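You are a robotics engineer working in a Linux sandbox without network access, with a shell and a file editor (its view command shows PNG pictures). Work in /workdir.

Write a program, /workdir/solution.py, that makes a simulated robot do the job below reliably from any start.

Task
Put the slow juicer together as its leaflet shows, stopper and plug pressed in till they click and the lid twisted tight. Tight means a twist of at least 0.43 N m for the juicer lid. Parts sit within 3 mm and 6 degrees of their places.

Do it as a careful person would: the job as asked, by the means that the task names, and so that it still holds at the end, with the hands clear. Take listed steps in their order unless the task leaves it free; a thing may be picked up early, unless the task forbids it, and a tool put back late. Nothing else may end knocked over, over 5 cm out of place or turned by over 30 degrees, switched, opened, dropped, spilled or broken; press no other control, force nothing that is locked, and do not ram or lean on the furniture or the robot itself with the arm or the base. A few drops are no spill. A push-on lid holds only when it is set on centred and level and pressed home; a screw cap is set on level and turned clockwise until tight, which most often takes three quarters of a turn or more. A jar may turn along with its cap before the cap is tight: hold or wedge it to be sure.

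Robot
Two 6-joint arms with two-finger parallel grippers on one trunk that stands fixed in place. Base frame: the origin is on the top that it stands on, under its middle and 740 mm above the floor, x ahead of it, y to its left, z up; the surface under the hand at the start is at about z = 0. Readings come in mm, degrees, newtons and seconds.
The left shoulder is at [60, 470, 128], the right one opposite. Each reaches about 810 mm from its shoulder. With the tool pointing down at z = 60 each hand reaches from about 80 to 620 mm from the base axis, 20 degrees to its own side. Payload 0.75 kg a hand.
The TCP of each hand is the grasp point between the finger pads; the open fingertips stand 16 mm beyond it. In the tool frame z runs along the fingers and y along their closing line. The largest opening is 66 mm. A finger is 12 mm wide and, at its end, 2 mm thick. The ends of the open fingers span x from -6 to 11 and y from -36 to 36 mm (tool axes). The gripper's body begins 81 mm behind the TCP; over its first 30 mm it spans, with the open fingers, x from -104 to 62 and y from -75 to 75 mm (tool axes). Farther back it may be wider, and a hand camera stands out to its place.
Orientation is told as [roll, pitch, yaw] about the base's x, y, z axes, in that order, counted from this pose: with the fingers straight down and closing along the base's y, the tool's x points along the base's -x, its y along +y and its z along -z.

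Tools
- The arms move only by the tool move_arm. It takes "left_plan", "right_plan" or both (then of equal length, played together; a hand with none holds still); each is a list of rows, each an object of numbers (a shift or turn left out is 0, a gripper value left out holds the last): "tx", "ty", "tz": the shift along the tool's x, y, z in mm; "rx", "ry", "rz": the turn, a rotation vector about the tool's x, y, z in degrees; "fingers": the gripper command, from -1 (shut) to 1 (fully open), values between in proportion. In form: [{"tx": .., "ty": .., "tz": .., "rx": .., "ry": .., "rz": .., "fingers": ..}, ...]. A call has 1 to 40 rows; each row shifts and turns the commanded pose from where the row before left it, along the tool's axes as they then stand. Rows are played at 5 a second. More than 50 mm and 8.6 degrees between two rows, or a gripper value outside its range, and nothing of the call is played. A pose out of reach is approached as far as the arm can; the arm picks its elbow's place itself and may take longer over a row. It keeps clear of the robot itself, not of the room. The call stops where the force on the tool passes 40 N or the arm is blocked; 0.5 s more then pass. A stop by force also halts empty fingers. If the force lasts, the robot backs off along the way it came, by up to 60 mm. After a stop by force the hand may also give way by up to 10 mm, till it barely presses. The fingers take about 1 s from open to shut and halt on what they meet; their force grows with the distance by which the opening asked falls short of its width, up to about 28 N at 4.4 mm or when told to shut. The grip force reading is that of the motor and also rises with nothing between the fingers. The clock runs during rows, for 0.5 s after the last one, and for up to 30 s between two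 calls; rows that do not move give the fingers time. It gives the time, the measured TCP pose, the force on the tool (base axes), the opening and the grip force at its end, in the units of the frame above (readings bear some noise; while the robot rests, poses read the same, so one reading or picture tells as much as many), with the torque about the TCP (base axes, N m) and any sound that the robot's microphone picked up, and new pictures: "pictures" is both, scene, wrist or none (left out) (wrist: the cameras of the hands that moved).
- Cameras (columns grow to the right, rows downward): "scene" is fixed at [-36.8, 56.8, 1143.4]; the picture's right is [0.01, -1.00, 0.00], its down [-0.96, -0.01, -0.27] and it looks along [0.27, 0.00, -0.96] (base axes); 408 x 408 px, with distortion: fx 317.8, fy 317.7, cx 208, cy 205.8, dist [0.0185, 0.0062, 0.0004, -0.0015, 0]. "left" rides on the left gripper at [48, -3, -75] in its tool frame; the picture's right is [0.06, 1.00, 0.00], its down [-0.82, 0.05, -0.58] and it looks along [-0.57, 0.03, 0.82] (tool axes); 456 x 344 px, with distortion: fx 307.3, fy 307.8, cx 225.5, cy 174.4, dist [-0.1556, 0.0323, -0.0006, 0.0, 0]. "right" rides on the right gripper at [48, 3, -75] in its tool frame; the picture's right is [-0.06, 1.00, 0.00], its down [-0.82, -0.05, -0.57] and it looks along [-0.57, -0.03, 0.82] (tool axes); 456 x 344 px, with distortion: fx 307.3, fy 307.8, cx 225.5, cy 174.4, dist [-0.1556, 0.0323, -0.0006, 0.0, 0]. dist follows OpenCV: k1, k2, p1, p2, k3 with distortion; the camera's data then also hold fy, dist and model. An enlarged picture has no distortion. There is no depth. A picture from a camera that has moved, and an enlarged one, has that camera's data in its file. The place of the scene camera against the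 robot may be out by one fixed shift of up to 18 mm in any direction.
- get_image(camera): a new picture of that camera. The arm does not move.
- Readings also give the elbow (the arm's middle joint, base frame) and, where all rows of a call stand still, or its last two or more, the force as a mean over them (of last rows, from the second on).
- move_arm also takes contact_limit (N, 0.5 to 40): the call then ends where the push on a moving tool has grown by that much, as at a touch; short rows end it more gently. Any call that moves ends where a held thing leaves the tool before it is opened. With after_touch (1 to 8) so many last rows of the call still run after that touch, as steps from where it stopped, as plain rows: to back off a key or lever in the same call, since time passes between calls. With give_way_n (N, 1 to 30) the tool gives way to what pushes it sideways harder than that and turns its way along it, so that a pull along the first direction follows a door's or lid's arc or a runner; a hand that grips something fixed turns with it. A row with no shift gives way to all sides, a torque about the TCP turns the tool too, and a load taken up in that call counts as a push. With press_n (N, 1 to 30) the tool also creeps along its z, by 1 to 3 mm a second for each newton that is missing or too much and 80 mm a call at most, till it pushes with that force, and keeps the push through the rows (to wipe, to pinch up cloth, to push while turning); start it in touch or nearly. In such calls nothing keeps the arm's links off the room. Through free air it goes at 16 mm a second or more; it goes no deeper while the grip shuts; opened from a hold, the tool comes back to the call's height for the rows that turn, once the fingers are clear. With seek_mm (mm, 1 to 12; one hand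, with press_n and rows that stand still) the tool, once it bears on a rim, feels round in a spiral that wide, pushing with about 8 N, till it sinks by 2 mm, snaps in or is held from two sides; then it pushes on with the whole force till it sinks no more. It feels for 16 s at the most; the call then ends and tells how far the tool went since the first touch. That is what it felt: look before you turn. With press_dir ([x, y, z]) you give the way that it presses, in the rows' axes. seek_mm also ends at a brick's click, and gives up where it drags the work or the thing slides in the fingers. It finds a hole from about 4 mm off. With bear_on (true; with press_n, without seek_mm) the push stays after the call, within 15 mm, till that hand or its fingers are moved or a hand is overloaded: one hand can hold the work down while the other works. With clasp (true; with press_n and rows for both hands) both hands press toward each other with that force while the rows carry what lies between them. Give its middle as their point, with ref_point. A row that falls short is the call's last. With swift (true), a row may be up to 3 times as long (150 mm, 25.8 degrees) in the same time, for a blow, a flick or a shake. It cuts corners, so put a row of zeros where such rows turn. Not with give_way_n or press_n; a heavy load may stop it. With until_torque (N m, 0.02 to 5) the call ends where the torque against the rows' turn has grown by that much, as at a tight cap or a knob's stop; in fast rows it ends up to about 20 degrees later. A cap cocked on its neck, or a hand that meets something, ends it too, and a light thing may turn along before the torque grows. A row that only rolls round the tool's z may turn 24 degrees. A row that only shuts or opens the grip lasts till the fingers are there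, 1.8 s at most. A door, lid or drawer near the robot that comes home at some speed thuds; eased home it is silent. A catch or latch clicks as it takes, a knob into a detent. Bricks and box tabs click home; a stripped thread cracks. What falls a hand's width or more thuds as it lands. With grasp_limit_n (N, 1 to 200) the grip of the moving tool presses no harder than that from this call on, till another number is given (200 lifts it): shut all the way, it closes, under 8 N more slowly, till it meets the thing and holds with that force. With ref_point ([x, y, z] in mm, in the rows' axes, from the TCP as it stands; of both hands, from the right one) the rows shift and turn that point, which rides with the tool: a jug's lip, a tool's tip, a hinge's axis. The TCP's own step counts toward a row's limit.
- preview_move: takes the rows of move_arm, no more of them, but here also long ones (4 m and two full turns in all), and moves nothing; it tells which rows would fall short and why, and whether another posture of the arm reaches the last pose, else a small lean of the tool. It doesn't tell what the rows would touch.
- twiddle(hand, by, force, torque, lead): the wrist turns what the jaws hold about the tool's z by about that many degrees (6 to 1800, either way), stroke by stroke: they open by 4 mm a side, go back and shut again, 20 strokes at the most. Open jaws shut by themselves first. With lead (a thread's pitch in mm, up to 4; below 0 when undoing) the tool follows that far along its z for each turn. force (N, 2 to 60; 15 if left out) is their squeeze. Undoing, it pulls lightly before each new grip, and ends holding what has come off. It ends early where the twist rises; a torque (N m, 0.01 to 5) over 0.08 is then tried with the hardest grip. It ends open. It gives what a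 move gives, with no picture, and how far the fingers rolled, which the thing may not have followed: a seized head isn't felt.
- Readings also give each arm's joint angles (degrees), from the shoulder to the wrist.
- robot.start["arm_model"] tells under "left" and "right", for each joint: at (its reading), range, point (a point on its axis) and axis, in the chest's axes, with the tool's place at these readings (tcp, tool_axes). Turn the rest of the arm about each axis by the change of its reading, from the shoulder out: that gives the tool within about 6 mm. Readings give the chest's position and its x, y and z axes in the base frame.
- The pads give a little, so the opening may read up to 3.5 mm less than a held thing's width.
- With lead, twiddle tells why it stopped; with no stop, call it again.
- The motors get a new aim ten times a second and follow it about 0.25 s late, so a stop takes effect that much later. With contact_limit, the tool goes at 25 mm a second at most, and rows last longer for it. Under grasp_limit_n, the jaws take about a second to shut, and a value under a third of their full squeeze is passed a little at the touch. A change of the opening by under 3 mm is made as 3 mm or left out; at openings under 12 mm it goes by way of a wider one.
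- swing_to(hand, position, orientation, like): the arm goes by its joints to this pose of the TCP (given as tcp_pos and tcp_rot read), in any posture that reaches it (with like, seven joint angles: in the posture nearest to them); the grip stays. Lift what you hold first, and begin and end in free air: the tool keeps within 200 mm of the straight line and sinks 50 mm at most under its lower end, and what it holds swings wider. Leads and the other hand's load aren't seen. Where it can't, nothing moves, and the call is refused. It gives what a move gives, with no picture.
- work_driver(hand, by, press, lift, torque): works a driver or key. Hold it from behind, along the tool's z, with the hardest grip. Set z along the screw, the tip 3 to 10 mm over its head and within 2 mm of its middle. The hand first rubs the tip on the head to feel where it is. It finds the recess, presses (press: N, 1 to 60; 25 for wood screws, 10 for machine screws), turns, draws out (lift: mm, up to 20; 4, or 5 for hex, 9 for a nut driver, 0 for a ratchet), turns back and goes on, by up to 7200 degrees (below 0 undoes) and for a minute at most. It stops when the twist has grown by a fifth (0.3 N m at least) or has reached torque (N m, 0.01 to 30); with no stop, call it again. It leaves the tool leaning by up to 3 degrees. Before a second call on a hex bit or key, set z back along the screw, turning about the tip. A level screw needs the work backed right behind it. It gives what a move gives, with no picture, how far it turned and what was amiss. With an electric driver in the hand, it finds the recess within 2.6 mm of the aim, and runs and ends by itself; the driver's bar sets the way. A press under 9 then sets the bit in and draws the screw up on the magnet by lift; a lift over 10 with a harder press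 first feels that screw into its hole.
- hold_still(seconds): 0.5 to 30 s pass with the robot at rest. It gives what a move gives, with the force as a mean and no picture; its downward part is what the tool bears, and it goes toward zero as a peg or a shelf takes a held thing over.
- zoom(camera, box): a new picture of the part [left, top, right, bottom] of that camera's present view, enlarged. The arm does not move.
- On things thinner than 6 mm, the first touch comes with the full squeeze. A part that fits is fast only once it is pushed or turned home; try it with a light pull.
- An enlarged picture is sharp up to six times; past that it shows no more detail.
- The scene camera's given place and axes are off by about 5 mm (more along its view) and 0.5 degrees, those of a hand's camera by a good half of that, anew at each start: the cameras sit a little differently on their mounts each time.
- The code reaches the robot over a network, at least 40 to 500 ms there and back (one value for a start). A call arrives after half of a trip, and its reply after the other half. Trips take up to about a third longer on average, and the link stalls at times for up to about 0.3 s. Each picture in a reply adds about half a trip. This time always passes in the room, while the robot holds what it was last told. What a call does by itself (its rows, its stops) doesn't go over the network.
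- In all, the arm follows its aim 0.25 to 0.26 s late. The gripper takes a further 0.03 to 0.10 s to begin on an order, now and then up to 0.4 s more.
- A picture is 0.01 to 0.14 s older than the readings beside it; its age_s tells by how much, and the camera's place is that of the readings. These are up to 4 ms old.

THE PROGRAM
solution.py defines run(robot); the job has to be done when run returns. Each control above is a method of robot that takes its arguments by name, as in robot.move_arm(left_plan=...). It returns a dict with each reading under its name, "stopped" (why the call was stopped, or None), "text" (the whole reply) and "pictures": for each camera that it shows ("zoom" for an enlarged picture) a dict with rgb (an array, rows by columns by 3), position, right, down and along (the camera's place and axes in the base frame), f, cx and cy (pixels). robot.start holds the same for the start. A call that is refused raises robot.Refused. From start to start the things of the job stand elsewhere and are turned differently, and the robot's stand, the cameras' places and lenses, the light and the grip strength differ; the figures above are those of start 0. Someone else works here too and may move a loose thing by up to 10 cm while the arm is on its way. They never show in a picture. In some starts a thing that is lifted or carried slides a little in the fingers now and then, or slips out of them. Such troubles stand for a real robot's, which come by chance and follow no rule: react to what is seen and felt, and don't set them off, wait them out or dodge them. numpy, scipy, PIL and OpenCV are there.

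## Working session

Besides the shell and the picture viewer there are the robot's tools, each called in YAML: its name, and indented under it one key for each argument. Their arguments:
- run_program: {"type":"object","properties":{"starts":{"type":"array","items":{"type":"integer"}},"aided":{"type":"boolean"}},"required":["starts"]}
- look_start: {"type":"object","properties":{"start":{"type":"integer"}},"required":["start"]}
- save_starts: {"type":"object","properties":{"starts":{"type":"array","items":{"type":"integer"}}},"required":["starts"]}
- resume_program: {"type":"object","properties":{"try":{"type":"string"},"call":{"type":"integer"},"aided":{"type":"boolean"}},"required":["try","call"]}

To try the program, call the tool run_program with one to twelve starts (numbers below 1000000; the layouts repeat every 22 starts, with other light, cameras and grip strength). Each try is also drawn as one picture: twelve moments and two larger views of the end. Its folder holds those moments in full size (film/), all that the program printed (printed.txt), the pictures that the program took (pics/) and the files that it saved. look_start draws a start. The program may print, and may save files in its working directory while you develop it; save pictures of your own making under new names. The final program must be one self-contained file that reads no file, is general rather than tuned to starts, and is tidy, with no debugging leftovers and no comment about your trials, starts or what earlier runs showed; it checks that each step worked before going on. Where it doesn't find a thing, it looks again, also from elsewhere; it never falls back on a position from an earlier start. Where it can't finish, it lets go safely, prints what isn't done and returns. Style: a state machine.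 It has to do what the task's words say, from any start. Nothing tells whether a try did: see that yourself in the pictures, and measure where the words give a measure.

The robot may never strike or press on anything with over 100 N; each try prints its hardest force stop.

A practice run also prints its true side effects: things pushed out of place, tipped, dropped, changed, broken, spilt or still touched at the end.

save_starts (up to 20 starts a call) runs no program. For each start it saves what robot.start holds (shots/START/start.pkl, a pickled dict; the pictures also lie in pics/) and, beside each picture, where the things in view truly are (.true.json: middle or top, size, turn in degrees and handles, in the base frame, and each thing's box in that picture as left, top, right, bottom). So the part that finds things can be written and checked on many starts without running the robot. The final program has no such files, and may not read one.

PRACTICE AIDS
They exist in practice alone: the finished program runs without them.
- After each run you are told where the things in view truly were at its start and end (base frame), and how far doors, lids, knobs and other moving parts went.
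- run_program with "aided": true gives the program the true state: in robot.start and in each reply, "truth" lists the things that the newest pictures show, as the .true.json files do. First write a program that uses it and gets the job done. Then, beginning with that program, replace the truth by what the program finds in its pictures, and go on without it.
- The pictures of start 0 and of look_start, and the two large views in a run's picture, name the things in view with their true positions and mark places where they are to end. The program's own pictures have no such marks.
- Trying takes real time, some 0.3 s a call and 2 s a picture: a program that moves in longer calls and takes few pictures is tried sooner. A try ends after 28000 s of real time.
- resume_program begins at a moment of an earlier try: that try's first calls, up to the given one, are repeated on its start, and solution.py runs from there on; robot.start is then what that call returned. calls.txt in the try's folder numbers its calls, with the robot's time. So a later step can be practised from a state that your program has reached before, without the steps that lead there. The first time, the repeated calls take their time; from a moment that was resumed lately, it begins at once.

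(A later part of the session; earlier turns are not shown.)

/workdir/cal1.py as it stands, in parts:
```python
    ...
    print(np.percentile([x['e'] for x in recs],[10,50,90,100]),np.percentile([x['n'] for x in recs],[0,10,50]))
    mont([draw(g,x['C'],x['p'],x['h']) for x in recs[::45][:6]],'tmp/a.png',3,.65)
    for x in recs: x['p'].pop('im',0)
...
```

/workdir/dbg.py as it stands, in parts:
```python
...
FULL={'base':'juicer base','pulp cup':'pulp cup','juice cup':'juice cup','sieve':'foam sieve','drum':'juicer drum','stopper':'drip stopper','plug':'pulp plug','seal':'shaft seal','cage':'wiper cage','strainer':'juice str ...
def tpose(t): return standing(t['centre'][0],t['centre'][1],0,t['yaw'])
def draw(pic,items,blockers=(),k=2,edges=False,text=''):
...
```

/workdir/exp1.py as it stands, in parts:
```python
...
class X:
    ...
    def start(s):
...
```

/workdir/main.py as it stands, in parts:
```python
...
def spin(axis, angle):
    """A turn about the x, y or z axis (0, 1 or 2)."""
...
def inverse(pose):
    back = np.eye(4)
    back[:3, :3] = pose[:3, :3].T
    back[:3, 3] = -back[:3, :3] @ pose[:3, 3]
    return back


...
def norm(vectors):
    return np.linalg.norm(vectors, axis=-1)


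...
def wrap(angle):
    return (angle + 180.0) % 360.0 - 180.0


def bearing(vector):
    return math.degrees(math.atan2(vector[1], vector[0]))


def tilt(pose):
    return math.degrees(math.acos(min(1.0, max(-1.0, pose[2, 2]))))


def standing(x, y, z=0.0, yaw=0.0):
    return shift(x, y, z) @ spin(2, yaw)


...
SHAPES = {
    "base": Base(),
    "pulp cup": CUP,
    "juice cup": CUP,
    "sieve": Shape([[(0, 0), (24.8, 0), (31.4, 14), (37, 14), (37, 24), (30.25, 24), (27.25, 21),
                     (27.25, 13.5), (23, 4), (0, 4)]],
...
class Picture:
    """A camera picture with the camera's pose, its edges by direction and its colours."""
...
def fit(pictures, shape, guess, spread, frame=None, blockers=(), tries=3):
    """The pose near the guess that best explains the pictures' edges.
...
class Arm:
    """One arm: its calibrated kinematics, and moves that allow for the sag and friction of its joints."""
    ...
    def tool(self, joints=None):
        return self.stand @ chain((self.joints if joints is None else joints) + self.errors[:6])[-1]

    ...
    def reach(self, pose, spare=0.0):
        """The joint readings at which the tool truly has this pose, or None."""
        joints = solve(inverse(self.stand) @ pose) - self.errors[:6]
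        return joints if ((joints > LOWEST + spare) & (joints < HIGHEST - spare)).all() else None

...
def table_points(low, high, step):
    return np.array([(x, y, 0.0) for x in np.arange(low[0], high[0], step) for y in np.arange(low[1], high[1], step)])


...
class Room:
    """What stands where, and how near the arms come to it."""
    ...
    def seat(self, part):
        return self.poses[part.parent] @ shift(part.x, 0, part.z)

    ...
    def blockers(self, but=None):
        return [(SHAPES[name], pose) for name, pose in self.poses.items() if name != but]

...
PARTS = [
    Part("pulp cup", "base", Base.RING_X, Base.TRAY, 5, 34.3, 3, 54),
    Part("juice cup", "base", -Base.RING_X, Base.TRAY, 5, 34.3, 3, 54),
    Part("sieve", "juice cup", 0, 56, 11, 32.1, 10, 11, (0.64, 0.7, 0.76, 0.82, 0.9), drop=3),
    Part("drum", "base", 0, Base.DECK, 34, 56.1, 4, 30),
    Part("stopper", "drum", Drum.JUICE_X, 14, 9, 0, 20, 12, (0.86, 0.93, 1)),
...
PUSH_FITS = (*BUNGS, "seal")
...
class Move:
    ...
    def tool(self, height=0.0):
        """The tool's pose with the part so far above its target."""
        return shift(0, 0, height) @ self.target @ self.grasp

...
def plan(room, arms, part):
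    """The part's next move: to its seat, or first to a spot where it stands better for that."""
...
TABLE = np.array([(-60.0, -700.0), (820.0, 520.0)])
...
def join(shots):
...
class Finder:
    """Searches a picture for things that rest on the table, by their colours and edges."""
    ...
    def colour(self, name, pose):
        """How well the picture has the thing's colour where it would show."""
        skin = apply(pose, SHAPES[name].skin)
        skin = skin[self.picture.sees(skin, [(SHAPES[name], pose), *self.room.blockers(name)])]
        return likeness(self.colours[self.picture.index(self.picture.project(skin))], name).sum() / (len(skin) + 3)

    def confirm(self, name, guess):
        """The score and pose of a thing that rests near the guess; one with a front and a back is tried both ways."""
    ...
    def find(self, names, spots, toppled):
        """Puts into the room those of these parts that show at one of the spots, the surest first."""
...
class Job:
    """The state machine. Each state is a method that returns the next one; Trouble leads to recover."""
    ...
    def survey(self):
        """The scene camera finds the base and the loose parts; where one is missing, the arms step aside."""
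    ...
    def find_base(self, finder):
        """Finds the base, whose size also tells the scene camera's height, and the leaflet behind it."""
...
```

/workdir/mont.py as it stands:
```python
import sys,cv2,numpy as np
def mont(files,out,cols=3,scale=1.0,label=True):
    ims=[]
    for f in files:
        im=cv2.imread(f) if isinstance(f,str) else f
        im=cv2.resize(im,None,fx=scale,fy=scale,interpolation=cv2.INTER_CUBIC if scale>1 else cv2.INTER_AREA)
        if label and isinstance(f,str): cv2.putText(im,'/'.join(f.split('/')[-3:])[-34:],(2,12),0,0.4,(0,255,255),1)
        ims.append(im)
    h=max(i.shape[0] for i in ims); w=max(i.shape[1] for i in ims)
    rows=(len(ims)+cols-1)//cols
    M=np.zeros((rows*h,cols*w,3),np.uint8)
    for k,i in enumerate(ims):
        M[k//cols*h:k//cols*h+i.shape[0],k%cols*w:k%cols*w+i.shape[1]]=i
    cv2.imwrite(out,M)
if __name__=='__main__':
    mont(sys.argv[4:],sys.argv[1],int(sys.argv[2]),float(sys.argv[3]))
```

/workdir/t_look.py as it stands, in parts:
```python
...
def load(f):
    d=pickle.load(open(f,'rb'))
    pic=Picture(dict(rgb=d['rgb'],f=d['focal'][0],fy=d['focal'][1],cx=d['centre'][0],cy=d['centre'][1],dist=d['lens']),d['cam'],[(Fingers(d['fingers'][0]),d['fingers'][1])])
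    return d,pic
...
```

```bash
cd /workdir; cat dbg.py; echo ------; cat t_plan.py; echo ------; cat t_det.py; echo -----; cat t_mos.py; echo ----; cat t_look.py; ls tmp | head -80; python -c "import pyflakes" ; nproc; ls runs | tail -20
```

```text
from main import *
import pickle,glob
from mont import mont
np.set_printoptions(suppress=True,precision=2,linewidth=200)
FULL={'base':'juicer base','pulp cup':'pulp cup','juice cup':'juice cup','sieve':'foam sieve','drum':'juicer drum','stopper':'drip stopper','plug':'pulp plug','seal':'shaft seal','cage':'wiper cage','strainer':'juice strainer','auger':'juicer auger','lid':'juicer lid','hopper':'feed hopper','pusher':'food pusher'}
def tpose(t): return standing(t['centre'][0],t['centre'][1],0,t['yaw'])
def draw(pic,items,blockers=(),k=2,edges=False,text=''):
    im=(255*(pic.rgb[...,::-1]/255.)**.75).astype(np.uint8)
    if edges: im[pic.edge_distance.min(0)==0]=(255,128,0)
    im=cv2.resize(im,None,fx=k,fy=k)
    for shape,pose,col in items:
        P,_=outline(pic,shape,pose,blockers)
        if len(P):
            for u in pic.project(apply(pose,P)): cv2.circle(im,(int(round((u[0]+.5)*k-.5)),int(round((u[1]+.5)*k-.5))),1,col,-1)
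    cv2.putText(im,text,(3,im.shape[0]-6),0,.28*k,(0,255,255),1)
    return im
------
from dbg import *
import time
for k in range(12):
    S=pickle.load(open(f'/workdir/runs/004_start{k}/survey.pkl','rb')); st=pickle.load(open(f'/workdir/shots/{k}/start.pkl','rb'))
    class R: start=st
    arms=[Arm(R,'right'),Arm(R,'left')]; room=Room(); T=S['truth']
    for n,f in FULL.items():
        if f in T: room.poses[n]=tpose(T[f])
    room.leaflet=standing(*T['juicer leaflet']['centre'][:2]) if 'juicer leaflet' in T else room.leaflet
    out=[];t0=time.time()
    for p in PARTS:
        if p.name not in room.poses: out.append(p.name+'?'); room.poses[p.name]=room.seat(p); room.seated.add(p.name); continue
        m=plan_move(room,arms,p,room.poses[p.name],shift(0,0,p.drop)@room.seat(p),True)
        out.append('%s%.0f/%.0f'%(m.arm.side[0],180-tilt(m.grasp),m.cost) if m else 'NONE '+p.name)
        room.poses[p.name]=room.seat(p); room.seated.add(p.name)
    print(k,room.poses['base'][:2,3],' '.join(out),'%.1fs'%(time.time()-t0))
------
from dbg import *
import time,sys
for s in map(int,sys.argv[1:]):
    d=pickle.load(open(f'runs/004_start{s}/survey.pkl','rb')); t0=time.time()
    pic=Picture(pickle.load(open(f'tmp/mos{s}.pkl','rb'))); F=Finder(pic); room=Room()
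    c=F.candidates('base',[np.eye(4)],room); B=c[0][1]; T=tpose(d['truth'][FULL['base']])
    if B[1,0]>0: B=B@spin(2,180)
    C=T@inverse(B); room.poses['base']=B; L=F.leaflet(B); room.leaflet=L
    out='%d base %.2f/%.2f off %s yaw %.1f leaflet %s | '%(s,c[0][0],c[1][0],(B-T)[:2,3].round(),wrap(bearing(c[0][1][:,0])-bearing(T[:,0])),(C@L)[:2,3].round()-d['truth']['juicer leaflet']['centre'][:2] if 'juicer leaflet' in d['truth'] else L[:2,3]); t1=time.time()
    for p in PARTS:
        c=F.candidates(p.name,[np.eye(4)],room); t=d['truth'].get(FULL[p.name])
        if t is None: out+='%s ?%.2f '%(p.name[:5],c[0][0]); continue
        e=[norm((C@P)[:2,3]-t['centre'][:2]) for _,P in c]
        good=max([sc for (sc,_),x in zip(c,e) if x<15]+[0]); bad=max([sc for (sc,_),x in zip(c,e) if x>=15]+[0])
        out+='%s %.0f/%.0f(%.0f) '%(p.name[:5],100*good,100*bad,e[0])
        if p.name=='drum': out+='y%.0f '%wrap(bearing(c[0][1][:,0])-t['yaw'])
    print(out,'%.0f+%.0fs'%(t1-t0,time.time()-t1),flush=True)
-----
from dbg import *
import time
ims=[]
for s in range(12):
    d=pickle.load(open(f'runs/004_start{s}/survey.pkl','rb')); t=time.time()
    m=join([d['scene']]+d['tiles']); pickle.dump(m,open(f'tmp/mos{s}.pkl','wb')); cv2.imwrite(f'tmp/mos{s}.png',(255*(m['rgb'][...,::-1]/255.)**.8).astype(np.uint8))
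print(time.time()-t)
----
from dbg import *
import sys,collections
def load(f):
    d=pickle.load(open(f,'rb'))
    pic=Picture(dict(rgb=d['rgb'],f=d['focal'][0],fy=d['focal'][1],cx=d['centre'][0],cy=d['centre'][1],dist=d['lens']),d['cam'],[(Fingers(d['fingers'][0]),d['fingers'][1])])
    return d,pic
if __name__=='__main__':
    R=collections.defaultdict(list)
    for f in sorted(glob.glob('runs/017_start*/p*.pkl')+glob.glob('runs/024_start*/p*.pkl')):
        d,pic=load(f); n=d['name']; sh=SHAPES[n]; t=d['truth'].get(n)
        if t is None or t['tilt']>10: continue
        bl=[(SHAPES[m],p) for m,p in d['poses'].items() if m!=n]; sides=sh.sides; row=[]
        for sd in ([],sides):
            sh.sides=sd
            o=fit([pic],sh,d['pose'],(2,2,2.5,1.5,1.5,1.5*sh.keyed),blockers=bl if d['kind']=='look' else ())
            row+=[o.support,o.pose[2,3]-t['foot_top_z'][0]-d['off'][2],tilt(o.pose)-t['tilt']]
        R[n,d['kind']].append(row)
    for k,v in R.items(): v=np.array(v); print('%20s %2d'%(k,len(v)),'sup',v[:,[0,3]].min(0),np.median(v[:,[0,3]],0),'dz',np.median(v[:,[1,4]],0),v[:,[1,4]].std(0),'tilt',abs(v[:,[2,5]]).mean(0))
a.png
b.png
cal2_-142_538_929.pkl
cal2_-213_-127_1464.pkl
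cal2_-37_57_1143.pkl
cal2_-4_-182_1164.pkl
cal2_-88_244_1499.pkl
cal_278_-312_364_-37_57_1143.pkl
cal_374_-401_254_-142_538_929.pkl
m.png
mos0.pkl
mos0.png
mos1.pkl
mos1.png
mos10.pkl
mos10.png
mos11.pkl
mos11.png
mos2.pkl
mos2.png
mos3.pkl
mos3.png
mos4.pkl
mos4.png
mos5.pkl
mos5.png
mos6.pkl
mos6.png
mos7.pkl
mos7.png
mos8.pkl
mos8.png
mos9.pkl
mos9.png
recs.pkl
recs2.pkl
scams.pkl
2
014_start0
014_start1
015_start0
015_start1
016_start0
016_start1
016_start3
016_start5
017_start0
017_start1
017_start2
017_start3
017_start5
018_start2
019_start2
020_start2
021_start2
022_start5
023_start0
024_start0Traceback (most recent call last):
  File "<string>", line 1, in <module>
    import pyflakes
ModuleNotFoundError: No module named 'pyflakes'
```

```bash
cd /workdir; cat > lint.py <<'E'
import ast,builtins,sys,symtable
src=open(sys.argv[1] if len(sys.argv)>1 else 'main.py').read(); top=symtable.symtable(src,'m','exec')
G={s.get_name() for s in top.get_symbols() if s.is_assigned() or s.is_imported() or s.is_namespace()}; used=set()
def walk(t):
    for s in t.get_symbols():
        n=s.get_name()
        if s.is_referenced() and (s.is_global() or t is top):
            used.add(n)
            if n not in G and not hasattr(builtins,n): print('undefined',n,'in',t.get_name())
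        if t.get_type()=='function' and s.is_local() and s.is_assigned() and not s.is_referenced() and n!='_' and not any(n in c.get_identifiers() for c in t.get_children()): print('unused local',n,'in',t.get_name())
    for c in t.get_children(): walk(c)
walk(top); print('unused globals',G-used-{'run'})
T=ast.parse(src); attrs={n.attr for n in ast.walk(T) if isinstance(n,ast.Attribute) and isinstance(n.ctx,ast.Load)}
for c in T.body:
    if isinstance(c,ast.ClassDef):
        for f in c.body:
            if isinstance(f,ast.FunctionDef) and f.name not in attrs and not f.name.startswith('__'): print('unused method',c.name,f.name)
print('unused attrs',{n.attr for n in ast.walk(T) if isinstance(n,ast.Attribute) and isinstance(n.ctx,ast.Store)}-attrs)
print('long',[i+1 for i,l in enumerate(src.split('\n')) if len(l)>125])
E
python lint.py
cat > t_plan.py <<'E'
from dbg import *
import time,sys
for k in map(int,sys.argv[1:]):
    S=pickle.load(open(f'/workdir/runs/004_start{k}/survey.pkl','rb')); st=pickle.load(open(f'/workdir/shots/{k}/start.pkl','rb'))
    class R: start=st
    arms=[Arm(R,'right'),Arm(R,'left')]; room=Room(); T=S['truth']
    for n,f in FULL.items():
        if f in T: room.poses[n]=tpose(T[f])
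    room.leaflet=standing(*T['juicer leaflet']['centre'][:2]) if 'juicer leaflet' in T else room.leaflet
    out=[];t0=time.time();tm=0
    def show(m):
        return '%s%.0f/%.0f'%(m.arm.side[0],180-tilt(m.grasp),m.cost)+('e%.0f'%m.arm.reach(m.tool())[2] if m.part.name in PUSH_FITS and m.to_seat else '')+('' if m.to_seat else '>')
    for p in PARTS:
        if p.name not in room.poses: out.append(p.name+'?'); room.poses[p.name]=room.seat(p); room.seated.add(p.name); continue
        for _ in range(3):
            t=time.time(); m=plan(room,arms,p); tm=max(tm,time.time()-t)
            out.append(show(m) if m else 'NONE '+p.name)
            if not m or m.to_seat: break
            room.poses[p.name]=m.target
        room.poses[p.name]=room.seat(p); room.seated.add(p.name)
        for n in {"plug": ["sieve"], "pusher": ["sieve", "pulp cup"]}.get(p.name,[]):
            q=[x for x in PARTS if x.name==n][0]; room.seated.discard(n); m=plan(room,arms,q); room.seated.add(n)
            out.append('(%s %s)'%(n,show(m) if m else 'NONE'))
    print(k,room.poses['base'][:2,3],' '.join(out),'%.0fs max %.0f'%(time.time()-t0,tm),flush=True)
E
(python t_plan.py 0 1 2 3 4 5 > tmp/p1.txt &  python t_plan.py 6 7 8 9 10 11 > tmp/p2.txt; wait); cat tmp/p1.txt tmp/p2.txt
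```

```text
unused local arc in __init__
unused local x in __init__
unused local shoulder in clearance
unused local random in route
unused local move in click
unused globals {'field', 'wrap'}
unused attrs set()
long []
0 [320. -70.] r0/0 r10/0 l0/0 l20/1 l10/1e63 r0/0e90 (sieve l0/1) r10/2e83 r0/4 r10/3 r0/0 l30/3 r0/0 r20/1 (sieve l0/1) (pulp cup r20/1) 3s max 1
1 [320. -70.] r0/0 r10/0 r10/1 l20/1 l30/3e89 r0/0e90 (sieve l0/1) r20/4e94 r0/4 r0/3 r0/0 l30/3 r0/0 r20/1 (sieve l0/1) (pulp cup r20/1) 4s max 1
2 [370. -70.] r0/0 r20/2 r20/2 l20/2 r20/6e62 r10/0e72 (sieve l0/1) l50/15e77 r0/4 r10/3 r10/0 l40/5 r10/0 r30/3 (sieve l0/1) (pulp cup r20/1) 13s max 9
3 [320. -70.] r0/0 r10/0 r10/1 l20/1 l10/1e63 r10/0e82 (sieve l0/1) r0/1e70 r0/4 r0/3 r0/0 r20/1 r0/0 r20/1 (sieve l0/1) (pulp cup r20/1) 4s max 0
4 [289. -67.] r0/0 r10/0 r10/1 l10/0 l20/2e84 r20/2e110 (sieve l0/1) r10/5e68 r0/4 r0/3 r0/0 l30/3 r0/0 r20/1 (sieve l0/1) (pulp cup r20/1) 4s max 1
5 [285. -52.] r0/0 r10/1 r10/1 l0/0 l0/1e62 r0/0e92 (sieve l0/1) r0/1e71 r0/4 r0/3 r0/0 l20/2 r0/0 r20/1 (sieve l0/1) (pulp cup r20/1) 3s max 1
6 [308. -78.] r0/0 r10/0 r10/1 l20/1 l10/1e61 r0/0e95 (sieve l0/1) r0/1e75 r0/4 r0/3 r0/0 l30/3 r0/0 r20/2 (sieve l0/1) (pulp cup r20/1) 4s max 1
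7 [348. -46.] r0/0 r20/1 r20/2 l10/1 l30/4e92 r10/3e70 (sieve l0/1) r10/2e71 r0/4 r20/4 r10/0 l30/3 r10/1 r30/3 (sieve l0/1) (pulp cup r20/1) 4s max 0
8 [320. -70.] r0/0 r10/0 r10/1 l20/1 l20/4e77 r10/0e82 (sieve l0/1) r0/1e70 r0/4 r0/3 r0/0 r30/2 r10/0 r20/1 (sieve l0/1) (pulp cup r20/1) 4s max 1
9 [361. -65.] r0/0 r20/1 r20/2 l20/1 l20/1e69 r10/1e89 (sieve l0/1) r10/2e67 r0/4 r10/3 r10/0 l30/4 r10/0 r30/4 (sieve l0/1) (pulp cup r20/1) 4s max 0
10 [320. -70.] r0/0 r10/0 r10/1 l20/1 l10/1e63 r10/0e97 (sieve l0/1) r0/1e70 r0/4 r0/3 r0/0 l30/3 r0/0 r20/1 (sieve l0/1) (pulp cup r20/1) 3s max 0
11 [316. -68.] r0/0 r10/0 r10/1 l20/1 l30/5e91 r0/0e90 (sieve l0/1) r0/1e71 r0/4 r10/3 r0/0 l30/3 r0/0 r20/1 (sieve l0/1) (pulp cup r20/1) 4s max 1
```

```bash
cd /workdir; cat > t_det.py <<'E'
from dbg import *
import time,sys
for s in map(int,sys.argv[1:]):
    d=pickle.load(open(f'runs/004_start{s}/survey.pkl','rb')); t0=time.time()
    st=pickle.load(open(f'/workdir/shots/{s}/start.pkl','rb'))
    class R: start=st
    job=Job(R); room=job.room
    pic=Picture(pickle.load(open(f'tmp/mos{s}.pkl','rb'))); F=Finder(pic,room)
    ok=job.find_base(F); B=room.poses['base']; T=tpose(d['truth'][FULL['base']]); C=T@inverse(B); L=room.leaflet
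    out='%d off %s dz %.0f yaw %.1f leaflet %s | '%(s,(B-T)[:2,3].round(),job.scene_error[2,3],wrap(bearing(B[:,0])-bearing(T[:,0])),(C@L)[:2,3].round()-d['truth']['juicer leaflet']['centre'][:2] if 'juicer leaflet' in d['truth'] else L[:2,3]); t1=time.time()
    spots=table_points(*TABLE,4); F.find(job.missing,spots,False); t2=time.time(); out+=str(job.missing); F.find(job.missing,spots,True)
    for p in PARTS:
        t=d['truth'].get(FULL[p.name]); P=room.poses.get(p.name)
        if P is None: out+=' %s MISSING'%p.name; continue
        if t is None: out+=' %s ?%s'%(p.name,P[:2,3].round()); continue
        out+=' %s %.0f/%.0f'%(p.name[:5],norm((C@P)[:2,3]-t['centre'][:2]),100*F.confirm(p.name,P)[0])+('TILT' if tilt(P)>1 else '')
        if p.name=='drum': out+=' y%.0f (%.0f)'%(wrap(bearing(P[:,0])-t['yaw']),100*(lambda b:b.merit*(.4+F.colour('drum',b.pose)))(fit([pic],SHAPES['drum'],P@spin(2,180),(3,3,0,0,0,5),blockers=room.blockers('drum'))))
    print(out,'%.0f+%.0f+%.0fs'%(t1-t0,t2-t1,time.time()-t2),flush=True)
E
(python t_det.py 0 1 2 3 4 5 > tmp/p1.txt 2>&1 &  python t_det.py 6 7 8 9 10 11 > tmp/p2.txt 2>&1; wait); cat tmp/p1.txt tmp/p2.txt
```

```text
0 off [8. 2.] dz 3 yaw 0.1 leaflet [642.12 -67.87] | [] pulp  1/71 juice 1/64 sieve 1/87 drum 1/84 y0 (73) stopp 0/69 plug 0/62 seal 0/65 cage 0/67 strai 0/72 auger 1/66 lid 0/63 hoppe 1/99 pushe 0/62 8+14+2s
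1 off [  0. -11.] dz 4 yaw -0.1 leaflet [632.48 -46.67] | [] pulp  1/71 juice 1/69 sieve 1/81 drum 1/79 y0 (69) stopp 0/53 plug 0/61 seal 1/48 cage 1/60 strai 1/53 auger 1/49 lid 0/47 hoppe 1/85 pushe 1/46 9+16+2s
2 off [-1.  6.] dz 1 yaw 0.5 leaflet [682.78 -59.6 ] | [] pulp  1/67 juice 0/60 sieve 1/85 drum 2/74 y0 (65) stopp 1/58 plug 0/61 seal 1/62 cage 1/66 strai 0/64 auger 1/66 lid 1/63 hoppe 0/99 pushe 1/60 6+11+2s
3 off [ 27. -12.] dz 8 yaw -0.8 leaflet [664.6  -84.11] | [] pulp  6/63 juice 4/61 sieve 3/82 drum 2/83 y-0 (75) stopp 1/60 plug 5/64 seal 2/64 cage 5/64 strai 6/63 auger 6/65 lid 3/58 hoppe 4/96 pushe 1/57 7+16+2s
4 off [-3. 13.] dz 7 yaw 0.1 leaflet [631.52 -58.11] | ['lid'] pulp  3/70 juice 1/65 sieve 1/80 drum 1/82 y-0 (73) stopp 2/50 plug 1/56 seal 1/58 cage 2/58 strai 4/49 auger 3/59 lid 839/56TILT hoppe 2/91 pushe 1/46 9+15+7s
5 off [ -1. -12.] dz 9 yaw -0.1 leaflet [634.16 -81.63] | [] pulp  2/67 juice 1/61 sieve 1/85 drum 2/81 y0 (73) stopp 1/65 plug 1/67 seal 2/67 cage 1/67 strai 2/70 auger 1/69 lid 2/64 hoppe 2/99 pushe 1/64 9+16+1s
6 off [-1.  6.] dz 7 yaw 0.2 leaflet [632.79 -63.74] | [] pulp  5/59 juice 3/64 sieve 3/73 drum 1/72 y-0 (63) stopp 1/54 plug 2/60 seal 1/66 cage 3/59 strai 4/54 auger 5/59 lid 1/57 hoppe 2/89 pushe 1/40 9+15+2s
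7 off [ 4. -4.] dz 3 yaw 0.3 leaflet [691.67 -58.07] | [] pulp  2/74 juice 2/66 sieve 1/100 drum 2/85 y0 (76) stopp 1/68 plug 1/57 seal 1/68 cage 2/71 strai 1/78 auger 2/68 lid 2/68 hoppe 1/101 pushe 0/67 8+13+2s
8 off [  3. -15.] dz 0 yaw -0.1 leaflet [637.14 -84.76] | [] pulp  2/63 juice 1/63 sieve 1/79 drum 0/86 y0 (78) stopp 0/55 plug 1/64 seal 1/64 cage 1/67 strai 1/59 auger 1/58 lid 1/68 hoppe 0/89 pushe 0/57 6+13+2s
9 off [-9. 12.] dz -7 yaw -0.2 leaflet [673.95 -57.34] | [] pulp  3/60 juice 3/58 sieve 2/87 drum 2/87 y-1 (78) stopp 2/65 plug 2/64 seal 2/67 cage 4/63 strai 3/61 auger 2/75 lid 4/69 hoppe 2/89 pushe 2/53 8+15+2s
10 off [-7.  6.] dz 8 yaw -0.1 leaflet [626.79 -60.12] | [] pulp  1/66 juice 0/58 sieve 0/81 drum 1/86 y0 (76) stopp 0/68 plug 0/60 seal 0/68 cage 1/75 strai 1/64 auger 2/68 lid 1/68 hoppe 1/93 pushe 0/59 7+15+2s
11 off [ 3. 14.] dz 3 yaw -0.6 leaflet [635.03 -55.81] | [] pulp  1/56 juice 0/60 sieve 0/84 drum 1/88 y-1 (78) stopp 1/56 plug 1/56 seal 1/72 cage 1/67 strai 3/61 auger 2/67 lid 0/71 hoppe 1/92 pushe 0/65 8+14+2s
```

```bash
cd /workdir; cat > t_det2.py <<'E'
from dbg import *
s=4
d=pickle.load(open(f'runs/004_start{s}/survey.pkl','rb'))
st=pickle.load(open(f'/workdir/shots/{s}/start.pkl','rb'))
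class R: start=st
job=Job(R); room=job.room
pic=Picture(pickle.load(open(f'tmp/mos{s}.pkl','rb'))); F=Finder(pic,room)
job.find_base(F); spots=table_points(*TABLE,4); F.find(job.missing,spots,False); F.find(job.missing,spots,True)
print(room.poses['lid'], d['truth'].get('juicer lid'))
cv2.imwrite('tmp/a.png',draw(pic,[(SHAPES[n],p,(0,255,0)) for n,p in room.poses.items()],k=1))
import json
P=[]
for s in range(12):
    T=pickle.load(open(f'runs/004_start{s}/survey.pkl','rb'))['truth']
    P+=[T[f]['centre'][:2] for f in FULL.values() if f in T]
P=np.array(P); print(P.min(0),P.max(0))
E
python t_det2.py
```

```text
[[   0.59    0.01   -0.81  815.75]
 [   0.     -1.     -0.01 -303.35]
 [  -0.81   -0.     -0.59   71.68]
 [   0.      0.      0.      1.  ]] {'name': 'juicer lid', 'centre': [191.0, 239.0, 46.0], 'size': [127.0, 127.0, 92.0], 'yaw': -87.0, 'tilt': 0, 'foot_top_z': [0.0, 92.0]}
[  49. -517.] [650. 317.]
```

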